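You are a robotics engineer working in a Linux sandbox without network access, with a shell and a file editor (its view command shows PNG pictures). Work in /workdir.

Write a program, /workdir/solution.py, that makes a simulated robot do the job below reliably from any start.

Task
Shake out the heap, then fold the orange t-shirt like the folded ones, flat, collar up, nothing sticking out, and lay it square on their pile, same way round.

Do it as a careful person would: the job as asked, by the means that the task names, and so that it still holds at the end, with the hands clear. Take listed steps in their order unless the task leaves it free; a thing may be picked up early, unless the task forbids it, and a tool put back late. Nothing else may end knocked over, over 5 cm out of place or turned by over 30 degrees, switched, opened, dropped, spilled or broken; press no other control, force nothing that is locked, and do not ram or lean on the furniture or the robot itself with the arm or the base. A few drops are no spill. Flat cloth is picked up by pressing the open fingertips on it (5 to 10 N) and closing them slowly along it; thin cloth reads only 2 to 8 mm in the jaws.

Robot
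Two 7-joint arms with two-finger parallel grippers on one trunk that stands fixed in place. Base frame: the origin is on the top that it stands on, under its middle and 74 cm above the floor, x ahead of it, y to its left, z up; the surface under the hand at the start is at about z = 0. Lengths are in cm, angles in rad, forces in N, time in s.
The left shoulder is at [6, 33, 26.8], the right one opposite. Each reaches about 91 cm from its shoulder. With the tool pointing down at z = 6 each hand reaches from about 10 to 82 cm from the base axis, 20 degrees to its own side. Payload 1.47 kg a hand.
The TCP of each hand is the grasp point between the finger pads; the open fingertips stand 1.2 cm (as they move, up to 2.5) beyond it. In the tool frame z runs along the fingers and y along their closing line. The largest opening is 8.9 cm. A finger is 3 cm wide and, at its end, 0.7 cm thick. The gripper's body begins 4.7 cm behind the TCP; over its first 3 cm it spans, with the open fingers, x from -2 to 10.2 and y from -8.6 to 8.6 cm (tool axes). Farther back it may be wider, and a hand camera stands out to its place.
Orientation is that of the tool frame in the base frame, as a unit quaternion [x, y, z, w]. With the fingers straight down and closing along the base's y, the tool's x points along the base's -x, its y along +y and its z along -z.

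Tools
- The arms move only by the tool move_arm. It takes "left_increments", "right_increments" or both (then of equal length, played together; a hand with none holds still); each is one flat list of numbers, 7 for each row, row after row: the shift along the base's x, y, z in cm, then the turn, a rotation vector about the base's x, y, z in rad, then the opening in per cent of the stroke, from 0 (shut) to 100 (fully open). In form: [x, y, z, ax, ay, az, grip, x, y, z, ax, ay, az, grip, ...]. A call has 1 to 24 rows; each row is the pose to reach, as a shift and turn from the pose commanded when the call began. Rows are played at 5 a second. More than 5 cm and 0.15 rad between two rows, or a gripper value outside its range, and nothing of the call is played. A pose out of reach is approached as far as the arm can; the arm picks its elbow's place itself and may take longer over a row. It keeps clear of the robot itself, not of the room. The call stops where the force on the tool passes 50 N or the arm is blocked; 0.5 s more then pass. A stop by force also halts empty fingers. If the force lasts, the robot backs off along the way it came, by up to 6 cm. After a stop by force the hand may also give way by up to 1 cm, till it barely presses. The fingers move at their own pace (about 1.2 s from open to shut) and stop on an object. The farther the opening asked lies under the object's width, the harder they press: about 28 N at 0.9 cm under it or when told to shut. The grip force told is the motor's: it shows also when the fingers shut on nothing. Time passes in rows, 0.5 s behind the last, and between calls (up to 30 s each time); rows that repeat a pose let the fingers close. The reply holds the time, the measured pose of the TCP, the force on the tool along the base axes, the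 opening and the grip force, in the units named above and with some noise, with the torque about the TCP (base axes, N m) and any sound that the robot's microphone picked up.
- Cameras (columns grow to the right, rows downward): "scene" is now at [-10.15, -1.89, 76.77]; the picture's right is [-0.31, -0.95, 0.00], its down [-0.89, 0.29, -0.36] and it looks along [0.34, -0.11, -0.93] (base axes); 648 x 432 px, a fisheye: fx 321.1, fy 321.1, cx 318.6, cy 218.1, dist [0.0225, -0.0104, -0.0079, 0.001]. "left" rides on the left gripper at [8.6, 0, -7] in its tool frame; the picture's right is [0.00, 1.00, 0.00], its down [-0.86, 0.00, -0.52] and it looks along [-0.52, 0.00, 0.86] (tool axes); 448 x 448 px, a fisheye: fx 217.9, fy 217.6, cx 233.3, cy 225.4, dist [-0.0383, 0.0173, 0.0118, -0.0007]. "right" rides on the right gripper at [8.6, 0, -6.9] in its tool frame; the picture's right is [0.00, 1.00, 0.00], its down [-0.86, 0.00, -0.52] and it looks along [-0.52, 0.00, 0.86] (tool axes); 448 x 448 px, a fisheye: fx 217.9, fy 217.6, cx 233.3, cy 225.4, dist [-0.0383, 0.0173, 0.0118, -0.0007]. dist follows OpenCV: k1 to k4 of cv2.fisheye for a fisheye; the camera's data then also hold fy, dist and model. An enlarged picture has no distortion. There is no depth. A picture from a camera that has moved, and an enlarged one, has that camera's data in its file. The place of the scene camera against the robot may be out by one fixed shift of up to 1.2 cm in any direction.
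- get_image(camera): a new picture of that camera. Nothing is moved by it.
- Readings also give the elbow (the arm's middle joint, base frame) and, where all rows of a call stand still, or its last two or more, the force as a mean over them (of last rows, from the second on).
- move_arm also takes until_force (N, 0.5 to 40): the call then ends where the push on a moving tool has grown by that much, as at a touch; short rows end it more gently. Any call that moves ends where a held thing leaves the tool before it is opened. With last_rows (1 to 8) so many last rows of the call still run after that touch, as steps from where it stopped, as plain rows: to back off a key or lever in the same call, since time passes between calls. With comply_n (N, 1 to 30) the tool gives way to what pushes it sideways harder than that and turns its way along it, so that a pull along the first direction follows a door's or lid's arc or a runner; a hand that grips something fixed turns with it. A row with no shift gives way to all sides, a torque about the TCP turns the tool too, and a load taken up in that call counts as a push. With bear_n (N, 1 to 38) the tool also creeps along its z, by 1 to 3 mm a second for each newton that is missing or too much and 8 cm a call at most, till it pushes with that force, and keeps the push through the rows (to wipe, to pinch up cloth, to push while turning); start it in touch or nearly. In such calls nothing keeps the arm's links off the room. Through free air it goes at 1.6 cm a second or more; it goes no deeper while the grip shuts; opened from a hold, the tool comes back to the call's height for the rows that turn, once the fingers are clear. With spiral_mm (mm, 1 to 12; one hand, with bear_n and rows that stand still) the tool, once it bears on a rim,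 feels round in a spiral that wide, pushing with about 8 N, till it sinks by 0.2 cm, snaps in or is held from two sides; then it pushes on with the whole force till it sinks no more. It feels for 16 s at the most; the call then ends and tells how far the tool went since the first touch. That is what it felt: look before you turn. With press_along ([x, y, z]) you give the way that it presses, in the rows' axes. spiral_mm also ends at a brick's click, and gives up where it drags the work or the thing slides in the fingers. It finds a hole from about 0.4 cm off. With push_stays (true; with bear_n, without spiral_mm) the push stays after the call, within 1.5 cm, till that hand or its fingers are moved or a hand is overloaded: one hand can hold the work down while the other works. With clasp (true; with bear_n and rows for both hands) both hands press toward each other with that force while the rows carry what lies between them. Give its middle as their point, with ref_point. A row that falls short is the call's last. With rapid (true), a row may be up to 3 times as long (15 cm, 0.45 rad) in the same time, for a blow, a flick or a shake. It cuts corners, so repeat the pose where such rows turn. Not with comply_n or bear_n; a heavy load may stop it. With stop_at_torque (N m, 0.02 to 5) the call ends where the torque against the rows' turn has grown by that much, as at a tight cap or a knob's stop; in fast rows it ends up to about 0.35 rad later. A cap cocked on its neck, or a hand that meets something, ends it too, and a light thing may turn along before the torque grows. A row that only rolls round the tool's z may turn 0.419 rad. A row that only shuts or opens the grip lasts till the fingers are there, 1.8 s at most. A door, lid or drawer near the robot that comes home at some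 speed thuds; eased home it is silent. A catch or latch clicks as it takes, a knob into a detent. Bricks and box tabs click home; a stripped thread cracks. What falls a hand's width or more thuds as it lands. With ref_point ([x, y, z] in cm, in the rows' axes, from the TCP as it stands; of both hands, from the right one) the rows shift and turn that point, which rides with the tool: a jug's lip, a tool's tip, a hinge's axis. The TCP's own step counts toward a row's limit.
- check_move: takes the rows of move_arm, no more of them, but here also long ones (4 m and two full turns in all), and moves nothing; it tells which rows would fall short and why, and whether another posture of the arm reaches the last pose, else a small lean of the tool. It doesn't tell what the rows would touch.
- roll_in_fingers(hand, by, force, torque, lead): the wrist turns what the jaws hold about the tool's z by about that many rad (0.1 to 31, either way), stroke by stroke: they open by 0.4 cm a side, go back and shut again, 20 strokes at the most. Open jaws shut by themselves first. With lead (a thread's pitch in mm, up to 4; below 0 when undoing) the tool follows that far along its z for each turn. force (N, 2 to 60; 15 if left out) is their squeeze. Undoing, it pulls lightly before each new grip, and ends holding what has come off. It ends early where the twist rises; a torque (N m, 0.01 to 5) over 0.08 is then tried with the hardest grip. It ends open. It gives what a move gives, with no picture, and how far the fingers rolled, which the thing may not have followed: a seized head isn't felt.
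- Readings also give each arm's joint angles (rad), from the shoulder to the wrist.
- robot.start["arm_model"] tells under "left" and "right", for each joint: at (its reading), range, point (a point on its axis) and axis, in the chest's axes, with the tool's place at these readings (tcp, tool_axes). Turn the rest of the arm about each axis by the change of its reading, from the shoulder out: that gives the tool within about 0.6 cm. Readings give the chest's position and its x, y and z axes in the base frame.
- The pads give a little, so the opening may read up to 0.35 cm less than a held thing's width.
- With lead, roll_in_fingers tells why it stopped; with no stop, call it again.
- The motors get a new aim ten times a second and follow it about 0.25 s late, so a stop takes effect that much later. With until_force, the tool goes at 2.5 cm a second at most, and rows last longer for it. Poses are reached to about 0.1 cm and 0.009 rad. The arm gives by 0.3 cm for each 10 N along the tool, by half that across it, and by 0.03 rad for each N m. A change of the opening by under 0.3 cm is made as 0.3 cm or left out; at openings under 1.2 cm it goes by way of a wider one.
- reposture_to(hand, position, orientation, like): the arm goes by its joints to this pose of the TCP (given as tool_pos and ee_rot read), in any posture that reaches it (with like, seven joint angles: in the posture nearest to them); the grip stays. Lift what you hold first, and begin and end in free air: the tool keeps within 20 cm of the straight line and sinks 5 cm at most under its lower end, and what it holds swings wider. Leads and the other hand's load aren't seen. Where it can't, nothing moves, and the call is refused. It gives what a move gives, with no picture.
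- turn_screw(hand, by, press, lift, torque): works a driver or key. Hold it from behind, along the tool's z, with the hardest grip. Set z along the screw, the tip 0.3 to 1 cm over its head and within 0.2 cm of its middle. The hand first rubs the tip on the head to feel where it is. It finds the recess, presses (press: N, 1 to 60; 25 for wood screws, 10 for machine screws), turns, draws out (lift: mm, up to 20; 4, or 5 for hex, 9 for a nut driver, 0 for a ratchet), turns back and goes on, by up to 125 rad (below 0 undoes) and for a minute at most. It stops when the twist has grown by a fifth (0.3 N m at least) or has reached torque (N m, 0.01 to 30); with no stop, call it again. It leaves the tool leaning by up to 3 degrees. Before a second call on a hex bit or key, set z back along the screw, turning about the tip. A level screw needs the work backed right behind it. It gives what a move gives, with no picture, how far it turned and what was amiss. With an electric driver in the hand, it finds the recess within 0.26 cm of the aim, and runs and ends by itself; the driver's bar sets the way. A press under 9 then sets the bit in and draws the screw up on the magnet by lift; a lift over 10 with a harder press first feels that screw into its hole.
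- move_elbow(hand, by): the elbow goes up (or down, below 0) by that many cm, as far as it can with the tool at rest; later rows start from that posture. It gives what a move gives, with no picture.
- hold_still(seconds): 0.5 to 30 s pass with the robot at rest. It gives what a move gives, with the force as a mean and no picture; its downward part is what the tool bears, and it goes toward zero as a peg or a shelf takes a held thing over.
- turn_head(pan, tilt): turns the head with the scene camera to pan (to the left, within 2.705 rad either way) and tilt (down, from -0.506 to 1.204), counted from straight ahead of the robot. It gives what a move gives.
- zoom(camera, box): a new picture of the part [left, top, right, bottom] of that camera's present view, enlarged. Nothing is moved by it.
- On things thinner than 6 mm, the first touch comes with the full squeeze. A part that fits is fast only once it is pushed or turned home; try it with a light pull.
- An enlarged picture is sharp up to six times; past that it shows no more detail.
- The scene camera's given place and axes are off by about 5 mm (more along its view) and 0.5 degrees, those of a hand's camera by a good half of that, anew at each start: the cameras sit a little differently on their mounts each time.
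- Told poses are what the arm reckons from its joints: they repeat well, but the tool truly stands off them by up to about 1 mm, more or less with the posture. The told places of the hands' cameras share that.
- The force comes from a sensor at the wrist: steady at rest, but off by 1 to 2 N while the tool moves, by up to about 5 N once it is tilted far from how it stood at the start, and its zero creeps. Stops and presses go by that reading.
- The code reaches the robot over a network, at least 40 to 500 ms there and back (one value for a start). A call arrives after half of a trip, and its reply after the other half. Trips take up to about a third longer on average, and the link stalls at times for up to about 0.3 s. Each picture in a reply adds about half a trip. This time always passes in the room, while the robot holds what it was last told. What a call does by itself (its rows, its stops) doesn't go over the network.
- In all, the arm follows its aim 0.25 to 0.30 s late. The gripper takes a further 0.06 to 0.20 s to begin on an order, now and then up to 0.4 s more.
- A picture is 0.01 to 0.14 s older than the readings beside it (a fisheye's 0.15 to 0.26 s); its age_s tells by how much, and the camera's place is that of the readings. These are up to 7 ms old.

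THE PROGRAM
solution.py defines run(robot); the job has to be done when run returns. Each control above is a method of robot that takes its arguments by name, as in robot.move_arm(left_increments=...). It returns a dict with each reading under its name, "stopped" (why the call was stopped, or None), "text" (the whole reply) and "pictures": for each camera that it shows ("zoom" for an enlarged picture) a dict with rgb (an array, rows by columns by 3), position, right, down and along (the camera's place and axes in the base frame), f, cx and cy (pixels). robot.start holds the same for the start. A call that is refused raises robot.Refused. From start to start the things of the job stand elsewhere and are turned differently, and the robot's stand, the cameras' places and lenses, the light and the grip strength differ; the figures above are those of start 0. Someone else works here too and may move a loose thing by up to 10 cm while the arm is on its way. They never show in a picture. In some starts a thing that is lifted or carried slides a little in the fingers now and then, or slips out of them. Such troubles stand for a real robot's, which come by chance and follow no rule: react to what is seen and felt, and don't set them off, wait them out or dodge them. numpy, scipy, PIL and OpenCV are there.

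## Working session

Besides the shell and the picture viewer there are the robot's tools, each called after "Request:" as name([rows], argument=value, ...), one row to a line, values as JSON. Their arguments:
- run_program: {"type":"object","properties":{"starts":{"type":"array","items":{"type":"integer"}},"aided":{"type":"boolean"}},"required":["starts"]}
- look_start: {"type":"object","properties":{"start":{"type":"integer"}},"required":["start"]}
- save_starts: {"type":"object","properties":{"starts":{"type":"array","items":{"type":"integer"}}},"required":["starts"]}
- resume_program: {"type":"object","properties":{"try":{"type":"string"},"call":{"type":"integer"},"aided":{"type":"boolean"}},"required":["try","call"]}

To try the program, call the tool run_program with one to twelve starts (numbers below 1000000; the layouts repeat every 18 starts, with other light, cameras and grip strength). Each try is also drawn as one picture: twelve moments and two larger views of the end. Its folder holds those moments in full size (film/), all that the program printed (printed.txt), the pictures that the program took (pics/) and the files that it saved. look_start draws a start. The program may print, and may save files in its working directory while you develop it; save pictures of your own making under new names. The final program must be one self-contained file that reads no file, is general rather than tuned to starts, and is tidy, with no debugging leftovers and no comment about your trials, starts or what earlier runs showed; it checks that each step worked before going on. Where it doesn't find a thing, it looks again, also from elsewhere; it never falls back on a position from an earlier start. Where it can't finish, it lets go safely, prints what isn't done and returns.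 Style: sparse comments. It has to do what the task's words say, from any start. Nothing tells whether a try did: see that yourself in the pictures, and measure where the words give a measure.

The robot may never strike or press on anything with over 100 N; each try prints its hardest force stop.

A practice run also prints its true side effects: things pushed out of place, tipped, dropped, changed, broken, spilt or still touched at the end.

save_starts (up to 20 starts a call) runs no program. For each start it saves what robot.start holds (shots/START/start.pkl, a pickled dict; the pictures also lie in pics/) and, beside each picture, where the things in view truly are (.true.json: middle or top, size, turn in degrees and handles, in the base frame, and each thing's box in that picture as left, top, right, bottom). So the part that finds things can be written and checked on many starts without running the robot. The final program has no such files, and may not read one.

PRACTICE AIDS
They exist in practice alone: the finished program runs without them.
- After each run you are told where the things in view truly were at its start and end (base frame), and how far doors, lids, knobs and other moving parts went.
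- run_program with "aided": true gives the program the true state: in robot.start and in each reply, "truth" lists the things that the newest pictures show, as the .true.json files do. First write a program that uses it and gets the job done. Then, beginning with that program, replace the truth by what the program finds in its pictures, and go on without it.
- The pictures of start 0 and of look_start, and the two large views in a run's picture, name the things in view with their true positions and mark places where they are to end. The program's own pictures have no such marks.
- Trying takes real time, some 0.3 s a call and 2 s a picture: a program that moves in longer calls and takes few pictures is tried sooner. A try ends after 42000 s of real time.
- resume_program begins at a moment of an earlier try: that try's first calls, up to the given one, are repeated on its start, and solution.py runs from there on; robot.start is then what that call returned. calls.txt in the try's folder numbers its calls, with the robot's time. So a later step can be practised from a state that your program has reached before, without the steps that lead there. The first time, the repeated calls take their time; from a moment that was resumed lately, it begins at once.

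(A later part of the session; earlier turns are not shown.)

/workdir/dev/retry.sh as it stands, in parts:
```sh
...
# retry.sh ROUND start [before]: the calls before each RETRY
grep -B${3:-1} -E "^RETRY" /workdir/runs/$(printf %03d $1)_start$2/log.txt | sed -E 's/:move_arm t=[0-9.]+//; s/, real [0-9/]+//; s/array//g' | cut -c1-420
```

```bash
cd /workdir; python dev/fin2.py 15 217,220,222,226,235,238,240,244,198,215,218,219 380; for s in 217 220 222 226 235 238 240 244 198 215 218 219; do echo "== $s"; grep -E '^(match|packet|on pile|RETRY|DONE|TIME|span|Trace|depth|hanging)' runs/015_start$s/log.txt | sed -E 's/ ease [0-9.]+//; s/\.0 / /g' | cut -c1-125; done > /tmp/r15.txt; sed -n 1,215p /tmp/r15.txt
```

```text
217 centre [-0.9  0.7] corners [[9.0, 10.7], [-12.3, 10.7], [-10.4, -11.3], [7.9, -9.9]] neck [ -3. -12.] top 8.5 0.28
244 centre [-0.4  0.3] corners [[10.2, 10.3], [-10.2, 11.0], [-9.6, -10.2], [9.0, -10.8]] neck [ -1.1 -10.6] top 8.1 0.25
198 centre [-1.1  0.9] corners [[10.3, 9.9], [-10.0, 12.4], [-11.7, -9.8], [8.5, -9.2]] neck [ -2.9 -10.2] top 8.1 0.26
215 centre [-0.8  0.5] corners [[8.2, -11.3], [9.9, 11.5], [-10.5, 12.1], [-9.9, -10.8]] neck [ -0.5 -11.2] top 7.4 0.27
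218 centre [-0.3  0.4] corners [[10.5, 10.8], [-10.0, 11.6], [-9.9, -10.6], [9.8, -10.0]] neck [ -0.8 -11.2] top 7.7 0.27
219 centre [-0.8  0.5] corners [[9.6, 11.1], [-10.6, 11.9], [-10.4, -11.1], [9.3, -11.1]] neck [ -1.2 -12.1] top 7.4 0.28
== 217
match () [ 65.1 -46. ] 2.89 hem 1.5 off 0.21 over 0.2 sleeve 25.2 bare 0.825
hanging 55.4 pale 0.0
match () [ 16.5 -59.7] 1.28 hem 0 off 0.21 over 4.6 sleeve 14 bare 0.559
RETRY the shirt is not where it was seen
match () [ 16.7 -59.8] 1.29 hem 0 off 0.22 over 4.32 sleeve 14 bare 0.557
hanging 30.5 pale 0.121
span 38.4 None
match () [ 60.4 -25. ] 1.61 hem 0 off 0.34 over 0.08 sleeve 25.2 bare 0.365
RETRY the shirt is not where it was seen
match () [ 60.5 -24.9] 1.62 hem 0 off 0.36 over 0.04 sleeve 25.2 bare 0.364
hanging 24.7 pale 0.058
span 36.3 None
match () [49.2 29.5] 4.91 hem 0 off 0.26 over 3.56 sleeve 20.4 bare 0.399
hanging 30.6 pale 0.0
span 47.8 None
match () [42.1 14.7] 5.43 hem 0 off 0.13 over 8.68 sleeve 20.8 bare 0.13
hanging 47.5 pale 0.0
span 30.4 hem
match () [63.3 -2.8] 3.13 hem 0 off 0.18 over 0 sleeve 19.4 bare 0.064
hanging 41.6 pale 0.096
span 29.3 shoulders
match () [61.5 -3.6] 3.16 hem 0 off 0.18 over 0 sleeve 22.8 bare 0.043
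hanging 47 pale 0.0
span 32.6 hem
match () [61.  -3.1] 3.15 hem 0 off 0.11 over 0 sleeve 20.8 bare 0.05
match (1,) [61.9  1. ] 3.15 hem 0 off 0.08 over 0 sleeve 23.1 bare 0.037
match (1, -1) [62.5 -0.8] 3.14 hem 0 off 0.02 over 0 sleeve 25.1 bare 0.034
packet [48.2  0.4] -3.12 [23.6 22.7] bulge 1.2 dent 0.9 spot [-2.5  2.4] D 13.7
packet [43.5 -7. ] -0.27 [23.1 23.8] bulge 0.6 dent 1.4 spot [-2.5  4.9] D 16.7
depth 5.2
on pile [-0.5 -0.4] 0.06 beyond [1.4 0.5]
packet [42.9 40.4] -0.04 [22.4 23. ] bulge 1.2 dent 0.9 spot [-1.9  3.4] D 14.9
DONE 14 10227
== 220
match () [ 56.2 -45.4] 2.78 hem 0 off 0.27 over 0.24 sleeve 25.2 bare 0.822
hanging 51.1 pale 0.0
match () [ 10.8 -49.7] 0.5 hem 0 off 0.27 over 0 sleeve 25.2 bare 0.573
hanging 28.8 pale 0.137
span 43.2 None
match () [ 69.3 -22.7] 2.22 hem 0 off 0.22 over 0 sleeve 14 bare 0.319
RETRY the cloth slipped out
match () [46.7 -6.2] 1.27 hem 0 off 0.13 over 0.08 sleeve 14 bare 0.562
RETRY the fingers caught more than the shirt
match () [44.6 -6. ] 1.14 hem 0 off 0.18 over 3.08 sleeve 14 bare 0.55
hanging 51.4 pale 0.0
match () [42.3 -1. ] 4.9 hem 0 off 0.4 over 0 sleeve 25.2 bare 0.477
hanging 28.8 pale 0.158
span 44.1 None
match () [48.1 20.4] 4.78 hem 0 off 0.25 over 0 sleeve 19.6 bare 0.28
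hanging 32.5 pale 0.107
span 53.8 None
match () [65.  11.6] 3.9 hem 0 off 0.07 over 0 sleeve 25 bare 0.168
hanging 34.2 pale 0.0
span 51 None
match () [14.6 -2.2] -0.01 hem 3 off 0.08 over 6 sleeve 25.2 bare 0.168
hanging 46.6 pale 0.104
span 32.4 hem
match () [10.1 -3.6] -0.01 hem 0 off 0 over 0 sleeve 21 bare 0.03
match (-1,) [ 9.4 -2.3] -0.02 hem 0 off 0 over 0 sleeve 21.8 bare 0.033
match (-1, 1) [ 9.1 -4.3] 0.01 hem 0 off 0 over 0 sleeve 25.1 bare 0.017
packet [22.9 -4.3] 0.04 [21.1 24.2] bulge 0.2 dent 0.2 spot [-0.4  5. ] D 17.1
RETRY the shirt is not where it was seen
packet [22.8 -4.3] 0.03 [21.1 24.1] bulge 0.2 dent 0.2 spot [-0.4  5. ] D 17.0
packet [39.7 -5.3] -0.23 [20.9 24.7] bulge 0.3 dent 0.3 spot [-0.5  5.2] D 17.6
depth 5.3
Traceback (most recent call last):
== 222
match () [ 23.8 -28.5] 5.35 hem 3 off 0.29 over 0 sleeve 14 bare 0.771
hanging 43.5 pale 0.0
match () [ 26.4 -60.8] 1.59 hem 0 off 0.48 over 0 sleeve 20.4 bare 0.456
RETRY the shirt is not where it was seen
match () [ 26.6 -60.8] 1.6 hem 0 off 0.48 over 0 sleeve 20.8 bare 0.457
hanging 30.5 pale 0.032
span 40.2 None
match () [60.  11.4] 4.65 hem 1.5 off 0.22 over 0 sleeve 25.2 bare 0.175
hanging 45.6 pale 0.031
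span 39.7 None
match () [57.8 15. ] 4.06 hem 0 off 0.32 over 42.04 sleeve 14 bare 0.203
hanging 50.6 pale 0.107
span 33.5 hem
match () [11.6 -3.9] -0.12 hem 1.5 off 0.17 over 0.04 sleeve 17.4 bare 0.068
hanging 49.1 pale 0.0
span 29 shoulders
match () [ 61.8 -19. ] 2.51 hem 0 off 0.31 over 91.56 sleeve 14 bare 0.166
hanging 47.3 pale 0.072
span 27.6 hem
match () [ 9.2 -3. ] -0.03 hem 3 off 0.33 over 0 sleeve 17.4 bare 0.085
hanging 52.9 pale 0.0
span 30.9 shoulders
match () [12.8 -4.8] -0.08 hem 1.5 off 0.06 over 0 sleeve 22.9 bare 0.037
match (-1,) [12.8 -3.6] -0.07 hem 1.5 off 0 over 0 sleeve 24.2 bare 0.023
RETRY a hand did not get there
match (-1,) [12.9 -3.5] -0.07 hem 1.5 off 0 over 0 sleeve 24.4 bare 0.023
RETRY a hand did not get there
match (-1,) [12.9 -3.5] -0.07 hem 1.5 off 0 over 0 sleeve 24.4 bare 0.022
RETRY a hand did not get there
hanging 38.7 pale 0.0
span 44.7 None
match () [49.4 11.4] 4.73 hem 1.5 off 0.02 over 0 sleeve 24.9 bare 0.106
hanging 52.3 pale 0.0
span 27.9 hem
match () [ 58.2 -20.1] 2.42 hem 0 off 0.55 over 18.6 sleeve 14 bare 0.271
hanging 39 pale 0.0
span 46.9 None
match () [48.8 11.6] 4.85 hem 1.5 off 0.07 over 0.28 sleeve 25 bare 0.153
hanging 50 pale 0.114
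span 27.6 hem
TIME
== 226
match () [ 62.3 -53.3] 2.74 hem 0 off 0.25 over 1.32 sleeve 24.8 bare 0.799
hanging 40.5 pale 0.0
match () [ 63.1 -26.8] 3.06 hem 0 off 0.5 over 0 sleeve 20.4 bare 0.602
hanging 43.7 pale 0.0
span 40.6 None
match () [63.7 -9.5] 3.14 hem 0 off 0.12 over 18.52 sleeve 16.4 bare 0.062
hanging 30.4 pale 0.003
span 52.4 None
match () [42.   6.7] 5.35 hem 0 off 0.13 over 6.92 sleeve 19.2 bare 0.162
hanging 45.6 pale 0.09
span 32.1 hem
match () [13.4 -1.5] -0.06 hem 0 off 0.18 over 0 sleeve 19.9 bare 0.073
hanging 51.6 pale 0.0
span 27.3 shoulders
match () [ 58.2 -16.7] 2.48 hem 0 off 0.34 over 45.44 sleeve 14 bare 0.114
hanging 47 pale 0.092
span 31.8 hem
match () [13.6 -0.4] -0.04 hem 0 off 0.22 over 0 sleeve 19.5 bare 0.057
hanging 49.4 pale 0.0
span 26.5 shoulders
match () [11.6 -3.1] -0.05 hem 1.5 off 0.08 over 0 sleeve 20.8 bare 0.042
match (-1,) [13.2 -1.2] -0.06 hem 0 off 0.01 over 0 sleeve 22 bare 0.02
RETRY a hand did not get there
match (-1,) [11.7 -1.1] -0.06 hem 1.5 off 0.01 over 0 sleeve 22.2 bare 0.011
RETRY a hand did not get there
match (-1,) [11.7 -1.1] -0.06 hem 1.5 off 0.01 over 0 sleeve 22.2 bare 0.012
RETRY a hand did not get there
hanging 39.1 pale 0.0
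span 43.7 None
match () [48.4 17.1] 4.72 hem 1.5 off 0.22 over 0 sleeve 25.2 bare 0.123
hanging 41 pale 0.052
span 38.7 None
match () [ 24.  -23.7] 0.77 hem 0 off 0.48 over 55.2 sleeve 24.1 bare 0.179
hanging 50.3 pale 0.113
span 30 hem
match () [34.4 30.3] 4.82 hem 0 off 0.43 over 45.12 sleeve 25.1 bare 0.336
hanging 27.6 pale 0.005
span 53.7 None
TIME
== 235
match () [ 65.5 -45.5] 2.94 hem 1.5 off 0.2 over 0.16 sleeve 25.2 bare 0.831
hanging 41.1 pale 0.0
match () [52.9  1.8] 4.36 hem 0 off 0.39 over 0 sleeve 14 bare 0.622
RETRY the fingers missed the cloth
match () [ 61.8 -22. ] 3.16 hem 0 off 0.5 over 20.08 sleeve 14 bare 0.655
hanging 35 pale 0.0
span 47.3 None
match () [65.1 13.1] 4 hem 0 off 0.11 over 0 sleeve 25.2 bare 0.136
hanging 49.5 pale 0.204
span 29.6 hem
match () [11.7 -5.1] 0.04 hem 0 off 0.15 over 1.96 sleeve 18.9 bare 0.205
hanging 50.7 pale 0.0
span 35.1 shoulders
match () [ 19.9 -16. ] 0.78 hem 0 off 0.42 over 81.84 sleeve 23.6 bare 0.145
hanging 35.4 pale 0.42
span 31.7 hem
match () [27.1 20.9] 5.4 hem 0 off 0.38 over 74.32 sleeve 25.2 bare 0.194
hanging 51.3 pale 0.126
span 29.3 hem
match () [57.5  8.2] 3.7 hem 1.5 off 0.4 over 10.56 sleeve 14 bare 0.186
hanging 48 pale 0.0
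span 33 shoulders
match () [12.  -1.8] -0.02 hem 0 off 0.12 over 0 sleeve 18.8 bare 0.044
match (-1,) [12.1 -0.2] -0.02 hem 0 off 0 over 0 sleeve 24.6 bare 0.015
match (-1, 1) [12.2 -2. ] -0.01 hem 0 off 0 over 0 sleeve 25.1 bare 0.005
packet [26.2 -1.6] 0.02 [25.  23.2] bulge 2.6 dent 1.5 spot [1.  4.1] D 15.7
match (-1, 1) [14.5 -2.2] -0.02 hem 0 off 0.41 over 25.48 sleeve 25.1 bare 0.484
match (-1,) [14.6 -0.6] -0.02 hem 0 off 0.45 over 10.16 sleeve 14 bare 0.586
hanging 37.2 pale 0.0
match () [ 58. -49.] 1.94 hem 0 off 0.47 over 0 sleeve 18.4 bare 0.665
hanging 25.8 pale 0.002
span 33.7 None
TIME
== 238
match () [ 58.  -42.5] 2.84 hem 0 off 0.24 over 0.08 sleeve 25.2 bare 0.82
hanging 56.2 pale 0.0
match () [ 40.7 -59.8] 2.27 hem 0 off 0.39 over 0 sleeve 25.2 bare 0.565
hanging 35.7 pale 0.051
span 38.5 None
match () [54.6 17.5] 4.62 hem 1.5 off 0.27 over 0 sleeve 25.2 bare 0.329
hanging 28.4 pale 0.102
span 43.4 None
match () [21.  -5.3] 0.1 hem 1.5 off 0.23 over 1.6 sleeve 16.8 bare 0.197
hanging 32.9 pale 0.0
span 50 None
match () [17.2 -3.7] -0.03 hem 3 off 0.18 over 8 sleeve 24.9 bare 0.13
hanging 43 pale 0.088
span 32.4 hem
match () [ 9.7 -1.4] 0.02 hem 0 off 0 over 0.2 sleeve 20.6 bare 0.039
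match (-1,) [9.3 0.2] 0.01 hem 0 off 0.03 over 0 sleeve 22.1 bare 0.042
match (-1, 1) [ 9.6 -2. ] 0.02 hem 0 off 0 over 0 sleeve 25.1 bare 0.016
packet [23.5 -1.8] 0.02 [21.2 25.8] bulge 0.9 dent 0.6 spot [-1.2  8.2] D 21.1
packet [38.4 -3.9] -0.24 [20.8 26.6] bulge 1 dent 0.5 spot [-1.   9.2] D 22.5
depth 5.2
Traceback (most recent call last):
== 240
match () [ 23.8 -27.8] 5.33 hem 3 off 0.27 over 0 sleeve 25.2 bare 0.774
hanging 42.3 pale 0.0
match () [26.2 -4.4] 4.8 hem 0 off 0.68 over 0.4 sleeve 15.9 bare 0.497
hanging 28.1 pale 0.0
span 47.8 None
match () [ 54.5 -41.8] 1.46 hem 3 off 0.14 over 24 sleeve 22.7 bare 0.146
hanging 47.7 pale 0.0
span 29.7 hem
match () [63.3 -6.7] 3.15 hem 3 off 0.24 over 0.32 sleeve 16.3 bare 0.057
```

View /workdir/pics/m.png

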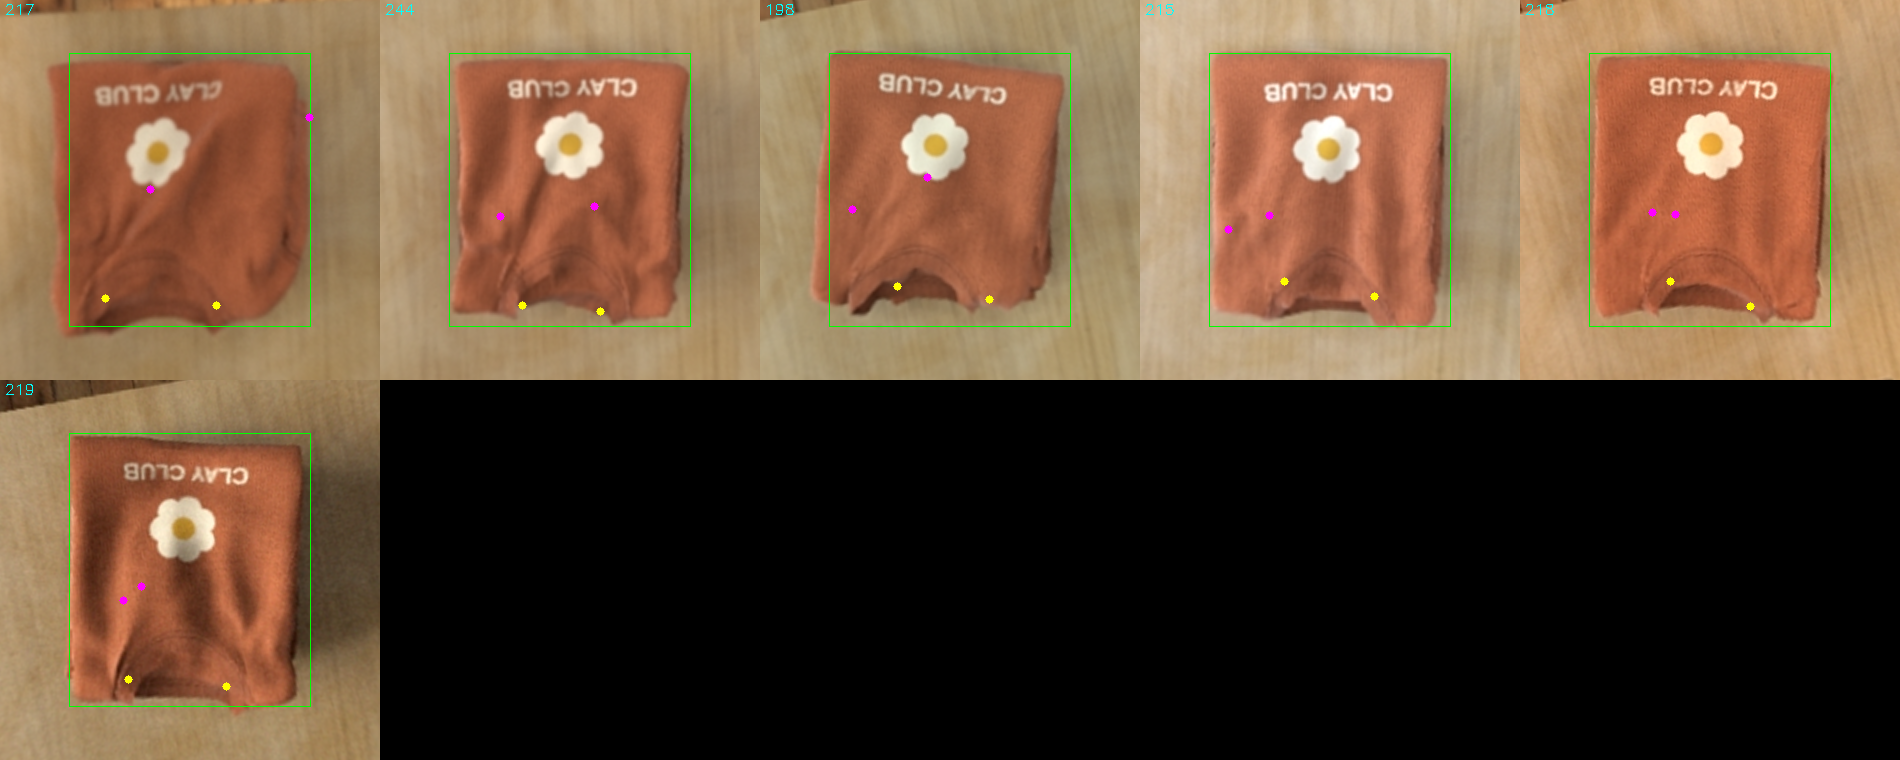

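```bash
cd /workdir; for s in 220 238; do echo == $s; tail -25 runs/015_start$s/log.txt; tail -20 runs/015_start$s/printed.txt; done; wc -l dev/*.py
```

```text
== 220
           ~~~~~~~~~~^^^
  File "solution.py", line 793, in carry
    self.let_go(dict.fromkeys(HANDS, -pile.v), SPREAD)
    ~~~~~~~~~~~^^^^^^^^^^^^^^^^^^^^^^^^^^^^^^^^^^^^^^^
  File "solution.py", line 682, in let_go
    self.park(list(ways))
    ~~~~~~~~~^^^^^^^^^^^^
  File "solution.py", line 633, in park
    self.reset_arm(h)
    ~~~~~~~~~~~~~~^^^
  File "solution.py", line 636, in reset_arm
    self.arms.reposture(h, *self.park_pose(h))
    ~~~~~~~~~~~~~~~~~~~^^^^^^^^^^^^^^^^^^^^^^^
  File "solution.py", line 218, in reposture
    self.r = self.robot.reposture_to(hand=h, position=tcp.tolist(), orientation=down(yaw).as_quat().tolist(), like=like.tolist())
             ~~~~~~~~~~~~~~~~~~~~~~~^^^^^^^^^^^^^^^^^^^^^^^^^^^^^^^^^^^^^^^^^^^^^^^^^^^^^^^^^^^^^^^^^^^^^^^^^^^^^^^^^^^^^^^^^^^^^
  File "solution.py", line 284, in call
    r = getattr(self.robot, name)(**kw)
    return self._answer()
           ~~~~~~~~~~~~^^
Refused: it found no way there; nothing moved

== 238
           ~~~~~~~~~~^^^
  File "solution.py", line 793, in carry
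    self.let_go(dict.fromkeys(HANDS, -pile.v), SPREAD)
    ~~~~~~~~~~~^^^^^^^^^^^^^^^^^^^^^^^^^^^^^^^^^^^^^^^
  File "solution.py", line 682, in let_go
    self.park(list(ways))
    ~~~~~~~~~^^^^^^^^^^^^
  File "solution.py", line 633, in park
    self.reset_arm(h)
    ~~~~~~~~~~~~~~^^^
  File "solution.py", line 636, in reset_arm
    self.arms.reposture(h, *self.park_pose(h))
    ~~~~~~~~~~~~~~~~~~~^^^^^^^^^^^^^^^^^^^^^^^
  File "solution.py", line 218, in reposture
    self.r = self.robot.reposture_to(hand=h, position=tcp.tolist(), orientation=down(yaw).as_quat().tolist(), like=like.tolist())
             ~~~~~~~~~~~~~~~~~~~~~~~^^^^^^^^^^^^^^^^^^^^^^^^^^^^^^^^^^^^^^^^^^^^^^^^^^^^^^^^^^^^^^^^^^^^^^^^^^^^^^^^^^^^^^^^^^^^^
  File "solution.py", line 284, in call
    r = getattr(self.robot, name)(**kw)
    return self._answer()
           ~~~~~~~~~~~~^^
Refused: it found no way there; nothing moved

   261 dev/base.py
   262 dev/base_old.py
   271 dev/base_r11.py
   261 dev/base_r12.py
   261 dev/base_r13.py
    12 dev/carry.py
    70 dev/dry.py
   190 dev/exp1.py
    37 dev/exp2.py
    44 dev/exp3.py
    54 dev/fake.py
    37 dev/fake2.py
    23 dev/fake3.py
    27 dev/fin.py
    27 dev/fin2.py
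    11 dev/last.py
    25 dev/lays.py
    79 dev/log.py
    20 dev/pack.py
    35 dev/pin2.py
    35 dev/pin3.py
    30 dev/pin4.py
    34 dev/pinches.py
    15 dev/probe.py
    35 dev/replay.py
   159 dev/shape.py
   109 dev/shape_r11.py
   153 dev/shape_r12.py
   153 dev/shape_r13.py
    23 dev/sheet.py
   914 dev/solution_r11.py
  1004 dev/solution_r12.py
  1025 dev/solution_r13.py
    20 dev/t1.py
    16 dev/t10.py
    23 dev/t2.py
    30 dev/t3.py
    24 dev/t4.py
    17 dev/t5.py
    13 dev/t6.py
    12 dev/t7.py
    35 dev/t8.py
    12 dev/t9.py
   526 dev/work.py
   127 dev/work_old.py
   420 dev/work_r11.py
   469 dev/work_r12.py
   489 dev/work_r13.py
   520 dev/work_r14.py
  8449 total
```

```bash
cd /workdir; cat dev/base.py
```

```text
import time
from itertools import combinations
import numpy as np
import cv2
from scipy import ndimage
from scipy.spatial import cKDTree
from scipy.spatial.transform import Rotation as Rot

HANDS = ("left", "right")
SIDE = {"left": 1, "right": -1}
OTHER = {"left": "right", "right": "left"}
PI = np.pi
UP = np.array([0, 0, 1.0])
TIP = 2.5 * UP
PLUMB = np.zeros(3)
STROKE = 0.0888
PPC, X_TOP, Y_LEFT, ROWS, COLS = 5, 78.0, 74.0, 400, 750
GRID = np.stack(np.meshgrid(X_TOP - np.arange(ROWS) / PPC, Y_LEFT - np.arange(COLS) / PPC, indexing="ij"), -1)


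def vec(p, z):
    return np.array([p[0], p[1], z], float)


def unit(v):
    return np.asarray(v, float) / (np.linalg.norm(v) + 1e-9)


def perp(v):
    return np.array([-v[1], v[0]])


def angle(v):
    return np.arctan2(v[1], v[0])


def heading(a):
    return np.array([np.cos(a), np.sin(a)])


def wrap(a):
    return (a + PI) % (2 * PI) - PI


def to_px(p):
    p = np.asarray(p, float)
    return np.stack([(Y_LEFT - p[..., 1]) * PPC, (X_TOP - p[..., 0]) * PPC], -1)


def to_xy(q):
    q = np.asarray(q, float)
    return np.stack([X_TOP - q[..., 1] / PPC, Y_LEFT - q[..., 0] / PPC], -1)


def disc(cm):
    n = 2 * int(round(cm * PPC)) + 1
    return cv2.getStructuringElement(cv2.MORPH_ELLIPSE, (n, n))


def morph(mask, op, cm):
    return cv2.morphologyEx(mask.astype(np.uint8), op, disc(cm)) > 0


def project(pic, pts):
    d = np.asarray(pts, float) - np.asarray(pic["position"])
    x, y, z = d @ np.asarray(pic["right"]), d @ np.asarray(pic["down"]), d @ np.asarray(pic["along"])
    if pic.get("model") == "fisheye":
        r = np.hypot(x, y) + 1e-9
        t = np.arctan2(r, z)
        k, t2 = pic["dist"], t * t
        s = np.where(t < 1.3, t * (1 + t2 * (k[0] + t2 * (k[1] + t2 * (k[2] + t2 * k[3])))) / r, 1e3)
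    else:
        s = 1 / np.maximum(z, 1e-3)
    return np.stack([pic["cx"] + pic["f"] * x * s, pic["cy"] + pic.get("fy", pic["f"]) * y * s], -1)


def top_view(pic, z):
    uv = project(pic, np.dstack([GRID, np.full((ROWS, COLS), z)])).astype(np.float32)
    return cv2.remap(pic["rgb"], uv[..., 0], uv[..., 1], cv2.INTER_LINEAR)


def chroma(rgb, blur=0.8):
    v = np.log(cv2.GaussianBlur(rgb.astype(np.float32), (0, 0), blur) + 3)
    return v[..., 0] - v[..., 1], v[..., 1] - v[..., 2]


def wood_level(rgb, where):
    red, yellow = chroma(rgb)
    ok = where & (rgb[..., 1] > 35) & (red < 0.38) & (yellow > 0.15)
    return float(np.median(red[ok])), float(np.median(yellow[ok]))


def find_table(rgb):
    core = (GRID[..., 0] > 22) & (GRID[..., 0] < 52) & (np.abs(GRID[..., 1]) < 48)
    r0, y0 = wood_level(rgb, core)
    red, yellow = chroma(rgb, 1.2)
    wood = morph((np.abs(red - r0) < 0.085) & (np.abs(yellow - y0) < 0.11) & (rgb[..., 1] > 35), cv2.MORPH_OPEN, 0.8)
    labels, n = ndimage.label(wood)
    keep = np.flatnonzero(np.bincount(labels[core], minlength=n + 1)[1:] > 20 * PPC**2) + 1
    wood = np.isin(labels, keep)
    sides = []
    for axis, sign, span in ((0, 1, (-50, 50)), (1, 1, (25, 52)), (1, -1, (25, 52))):
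        reach = np.where(wood, sign * GRID[..., axis], -1e3).max(axis)
        along = GRID[0, :, 1] if axis == 0 else GRID[:, 0, 0]
        ok = (along > span[0]) & (along < span[1]) & (reach > 0)
        t, d = along[ok], reach[ok]
        tries = [(np.sum(np.abs(d - k * t - c) < 0.4), k, c) for k in np.linspace(-0.03, 0.03, 7) for c in (d - k * t)[::6] if c > d.max() - 14]
        _, k, c = max(tries)
        near = np.abs(d - k * t - c) < 0.5
        sides.append(np.polyfit(t[near], d[near], 1))
    x, y = GRID[..., 0], GRID[..., 1]
    inset = np.minimum.reduce([np.polyval(sides[0], y) - x, np.polyval(sides[1], x) - y, np.polyval(sides[2], x) + y])
    return inset, float(sides[0][1]), float(np.polyval(sides[1], 40)), -float(np.polyval(sides[2], 40))


def blobs(mask, least=25):
    labels, n = ndimage.label(mask)
    sizes = np.bincount(labels.ravel())[1:]
    return [labels == i + 1 for i in np.argsort(-sizes) if sizes[i] > least * PPC**2]


def area(mask):
    return mask.sum() / PPC**2


def outline(mask):
    cs, _ = cv2.findContours(mask.astype(np.uint8), cv2.RETR_EXTERNAL, cv2.CHAIN_APPROX_NONE)
    return to_xy(max(cs, key=len)[:, 0])


def down(yaw, lean=PLUMB):
    return Rot.from_rotvec(lean) * Rot.from_rotvec([0, 0, yaw]) * Rot.from_quat([0, 1, 0, 0])


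def split(rot, guess):
    """The yaw (nearest to a guess) and the lean that `down` turns into this orientation."""
    z = -rot.apply(UP)
    lean = unit(np.cross(UP, z)) * np.arccos(np.clip(z[2], -1, 1))
    y = (Rot.from_rotvec(-lean) * rot).apply([0, 1, 0])
    return guess + wrap(np.arctan2(-y[0], y[1]) - guess), lean


def touch_height(grip, lean):
    """Height of the tip point when the fingers, this far open and leaning, meet the table."""
    return 1.5 * np.sin(np.linalg.norm(lean)) - 1.3 * (grip / 100) ** 3


class Chain:
    def __init__(self, model, chest):
        self.at, self.range = np.array(model["at"]), np.array(model["range"])
        self.point, self.axis = np.array(model["point"]) + chest, np.array(model["axis"])
        self.tcp, self.axes = np.array(model["tcp"]) + chest, np.array(model["tool_axes"]).T

    def forward(self, q):
        R, t, points, axes = np.eye(3), np.zeros(3), [], []
        for p, a, d in zip(self.point, self.axis, q - self.at):
            points.append(R @ p + t)
            axes.append(R @ a)
            Q = cv2.Rodrigues(a * d)[0]
            R, t = R @ Q, R @ (p - Q @ p) + t
        return R @ self.tcp + t, R @ self.axes, np.array(points), np.array(axes)

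    def solve(self, pos, rot, q):
        """Joint angles for a pose, with the third joint kept as in q; also the error left."""
        q, goal = np.array(q, float), rot.as_matrix()
        for _ in range(40):
            p, R, points, axes = self.forward(q)
            err = np.r_[pos - p, 25 * cv2.Rodrigues(goal @ R.T)[0].ravel()]
            if np.linalg.norm(err) < 0.05:
                break
            J = np.hstack([np.cross(axes, p - points), 25 * axes]).T
            J[:, 2] = 0
            dq = J.T @ np.linalg.solve(J @ J.T + 2 * np.eye(6), err)
            q = np.clip(q + dq * min(1, 0.5 / np.abs(dq).max()), self.range[:, 0] + 0.04, self.range[:, 1] - 0.04)
        return q, np.linalg.norm(err)


class Arms:
    def __init__(self, robot):
        self.robot, self.r = robot, robot.start
        self.grip = {h: 0.0 if self.r[h + "_grasp_force"] > 5 else min(self.r[h + "_opening"] / STROKE, 100) for h in HANDS}
        self.yaw = {h: PI * SIDE[h] for h in HANDS}
        self.chain = {h: Chain(MODEL(robot)[h], np.array(self.r["chest position"])) for h in HANDS}

    def pos(self, h):
        return self.r[h + "_tool_pos"] + self.rot(h).apply(TIP)

    def rot(self, h):
        return Rot.from_quat(self.r[h + "_ee_rot"])

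    def azimuth(self, h, p):
        return angle(np.asarray(p)[:2] - self.chain[h].point[0, :2])

    def attitude(self, h):
        return split(self.rot(h), self.yaw[h])

    def yaw_for(self, h, p, closing, like=PI):
        """The wrist turn that closes along a direction, nearest to `like` within the wrist's range."""
        mid = self.azimuth(h, p) + SIDE[h] * like
        return mid + wrap(2 * (angle(closing) - PI / 2 - mid)) / 2

    def slack(self, h, p, lean):
        """How far the wrist is inside the arm's inner and outer reach."""
        axis = Rot.from_rotvec(lean).apply(UP)
        d = p + 27.2 * axis - self.chain[h].point[0]
        along = d @ axis
        reach = np.hypot(along, np.linalg.norm(d - along * axis) - 7.6)
        return min(reach - 14.5, 62.5 - reach)

    def lean_for(self, h, points, axis, like=PLUMB):
        """The lean, changed as little as may be about an axis, with which the hand reaches all the points."""
        tries = [like + vec(unit(axis) * t, 0) for t in sorted(np.arange(-0.9, 0.91, 0.05), key=abs)]
        return max(tries, key=lambda lean: min(0, *(self.slack(h, p, lean) for p in points)))

    def reposture(self, h, pos, yaw):
        az, tcp = self.azimuth(h, pos), pos - down(yaw).apply(TIP)
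        like = self.chain[h].solve(tcp, down(yaw), [-SIDE[h] * az, 0, 0, 2, 0, 1, SIDE[h] * (yaw - az) - PI])[0]
        self.r = self.robot.reposture_to(hand=h, position=tcp.tolist(), orientation=down(yaw).as_quat().tolist(), like=like.tolist())
        self.yaw[h] = yaw

    def holds(self, h):
        return self.grip[h] == 0 and self.r[h + "_opening"] > 0.1

    def play(self, rows, **kw):
        """rows: for each hand a list of (position, yaw, grip, lean). Tells whether all of them were played."""
        n = len(next(iter(rows.values())))
        size = int(np.ceil(n / np.ceil(n / 24)))
        for i in range(0, n, size):
            part, args = {h: seq[i:i + size] for h, seq in rows.items()}, {}
            for h, seq in part.items():
                p0, r0 = np.array(self.r[h + "_tool_pos"]), self.rot(h).inv()
                poses = [(p, down(yaw, lean), g) for p, yaw, g, lean in seq]
                args[h + "_increments"] = [round(float(v), 4) for p, r, g in poses for v in (*(p - r.apply(TIP) - p0), *(r * r0).as_rotvec(), g)]
            self.r = self.robot.move_arm(**args, **kw)
            for h, seq in part.items():
                _, self.yaw[h], self.grip[h], _ = min(seq[::-1], key=lambda row: round(np.linalg.norm(row[0] - self.pos(h)) + 10 * (down(row[1], row[3]) * self.rot(h).inv()).magnitude()))
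            if self.r["stopped"] or any(np.linalg.norm((seq[-1][0] - self.pos(h))[:2 if "bear_n" in kw else 3]) > 2 for h, seq in part.items()):
                return False
        return True

    def go(self, ways, step=4.4, turn=0.13, hold=0, **kw):
        """ways: for each hand a list of (position, yaw, grip, lean); None or a missing entry keeps the value."""
        rows, cur = {h: [] for h in ways}, {}
        for h in ways:
            yaw, lean = self.attitude(h)
            cur[h] = [self.pos(h), yaw, self.grip[h], lean]
        for k in range(len(next(iter(ways.values())))):
            nxt, n = {}, 1
            for h in ways:
                nxt[h] = [c if v is None else np.asarray(v, float) for c, v in zip(cur[h], list(ways[h][k]) + [None] * 3)]
                swing = np.hypot(nxt[h][1] - cur[h][1], np.linalg.norm(nxt[h][3] - cur[h][3])) + 0.3 * abs(nxt[h][1] - cur[h][1]) * np.linalg.norm(nxt[h][3] + cur[h][3])
                n = max(n, int(np.ceil(np.linalg.norm(nxt[h][0] - cur[h][0]) / step)), int(np.ceil(swing / turn)))
            for h in ways:
                for i in range(1, n + 1):
                    p, yaw, g, lean = (a + (b - a) * i / n for a, b in zip(cur[h], nxt[h]))
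                    rows[h].append((p, float(yaw), float(g), lean))
            cur = nxt
        return self.play({h: seq + seq[-1:] * hold for h, seq in rows.items()}, **kw)

    def fast(self, ways, step=13, **kw):
        return self.go(ways, step=step, turn=0.4, rapid=True, **kw)
```

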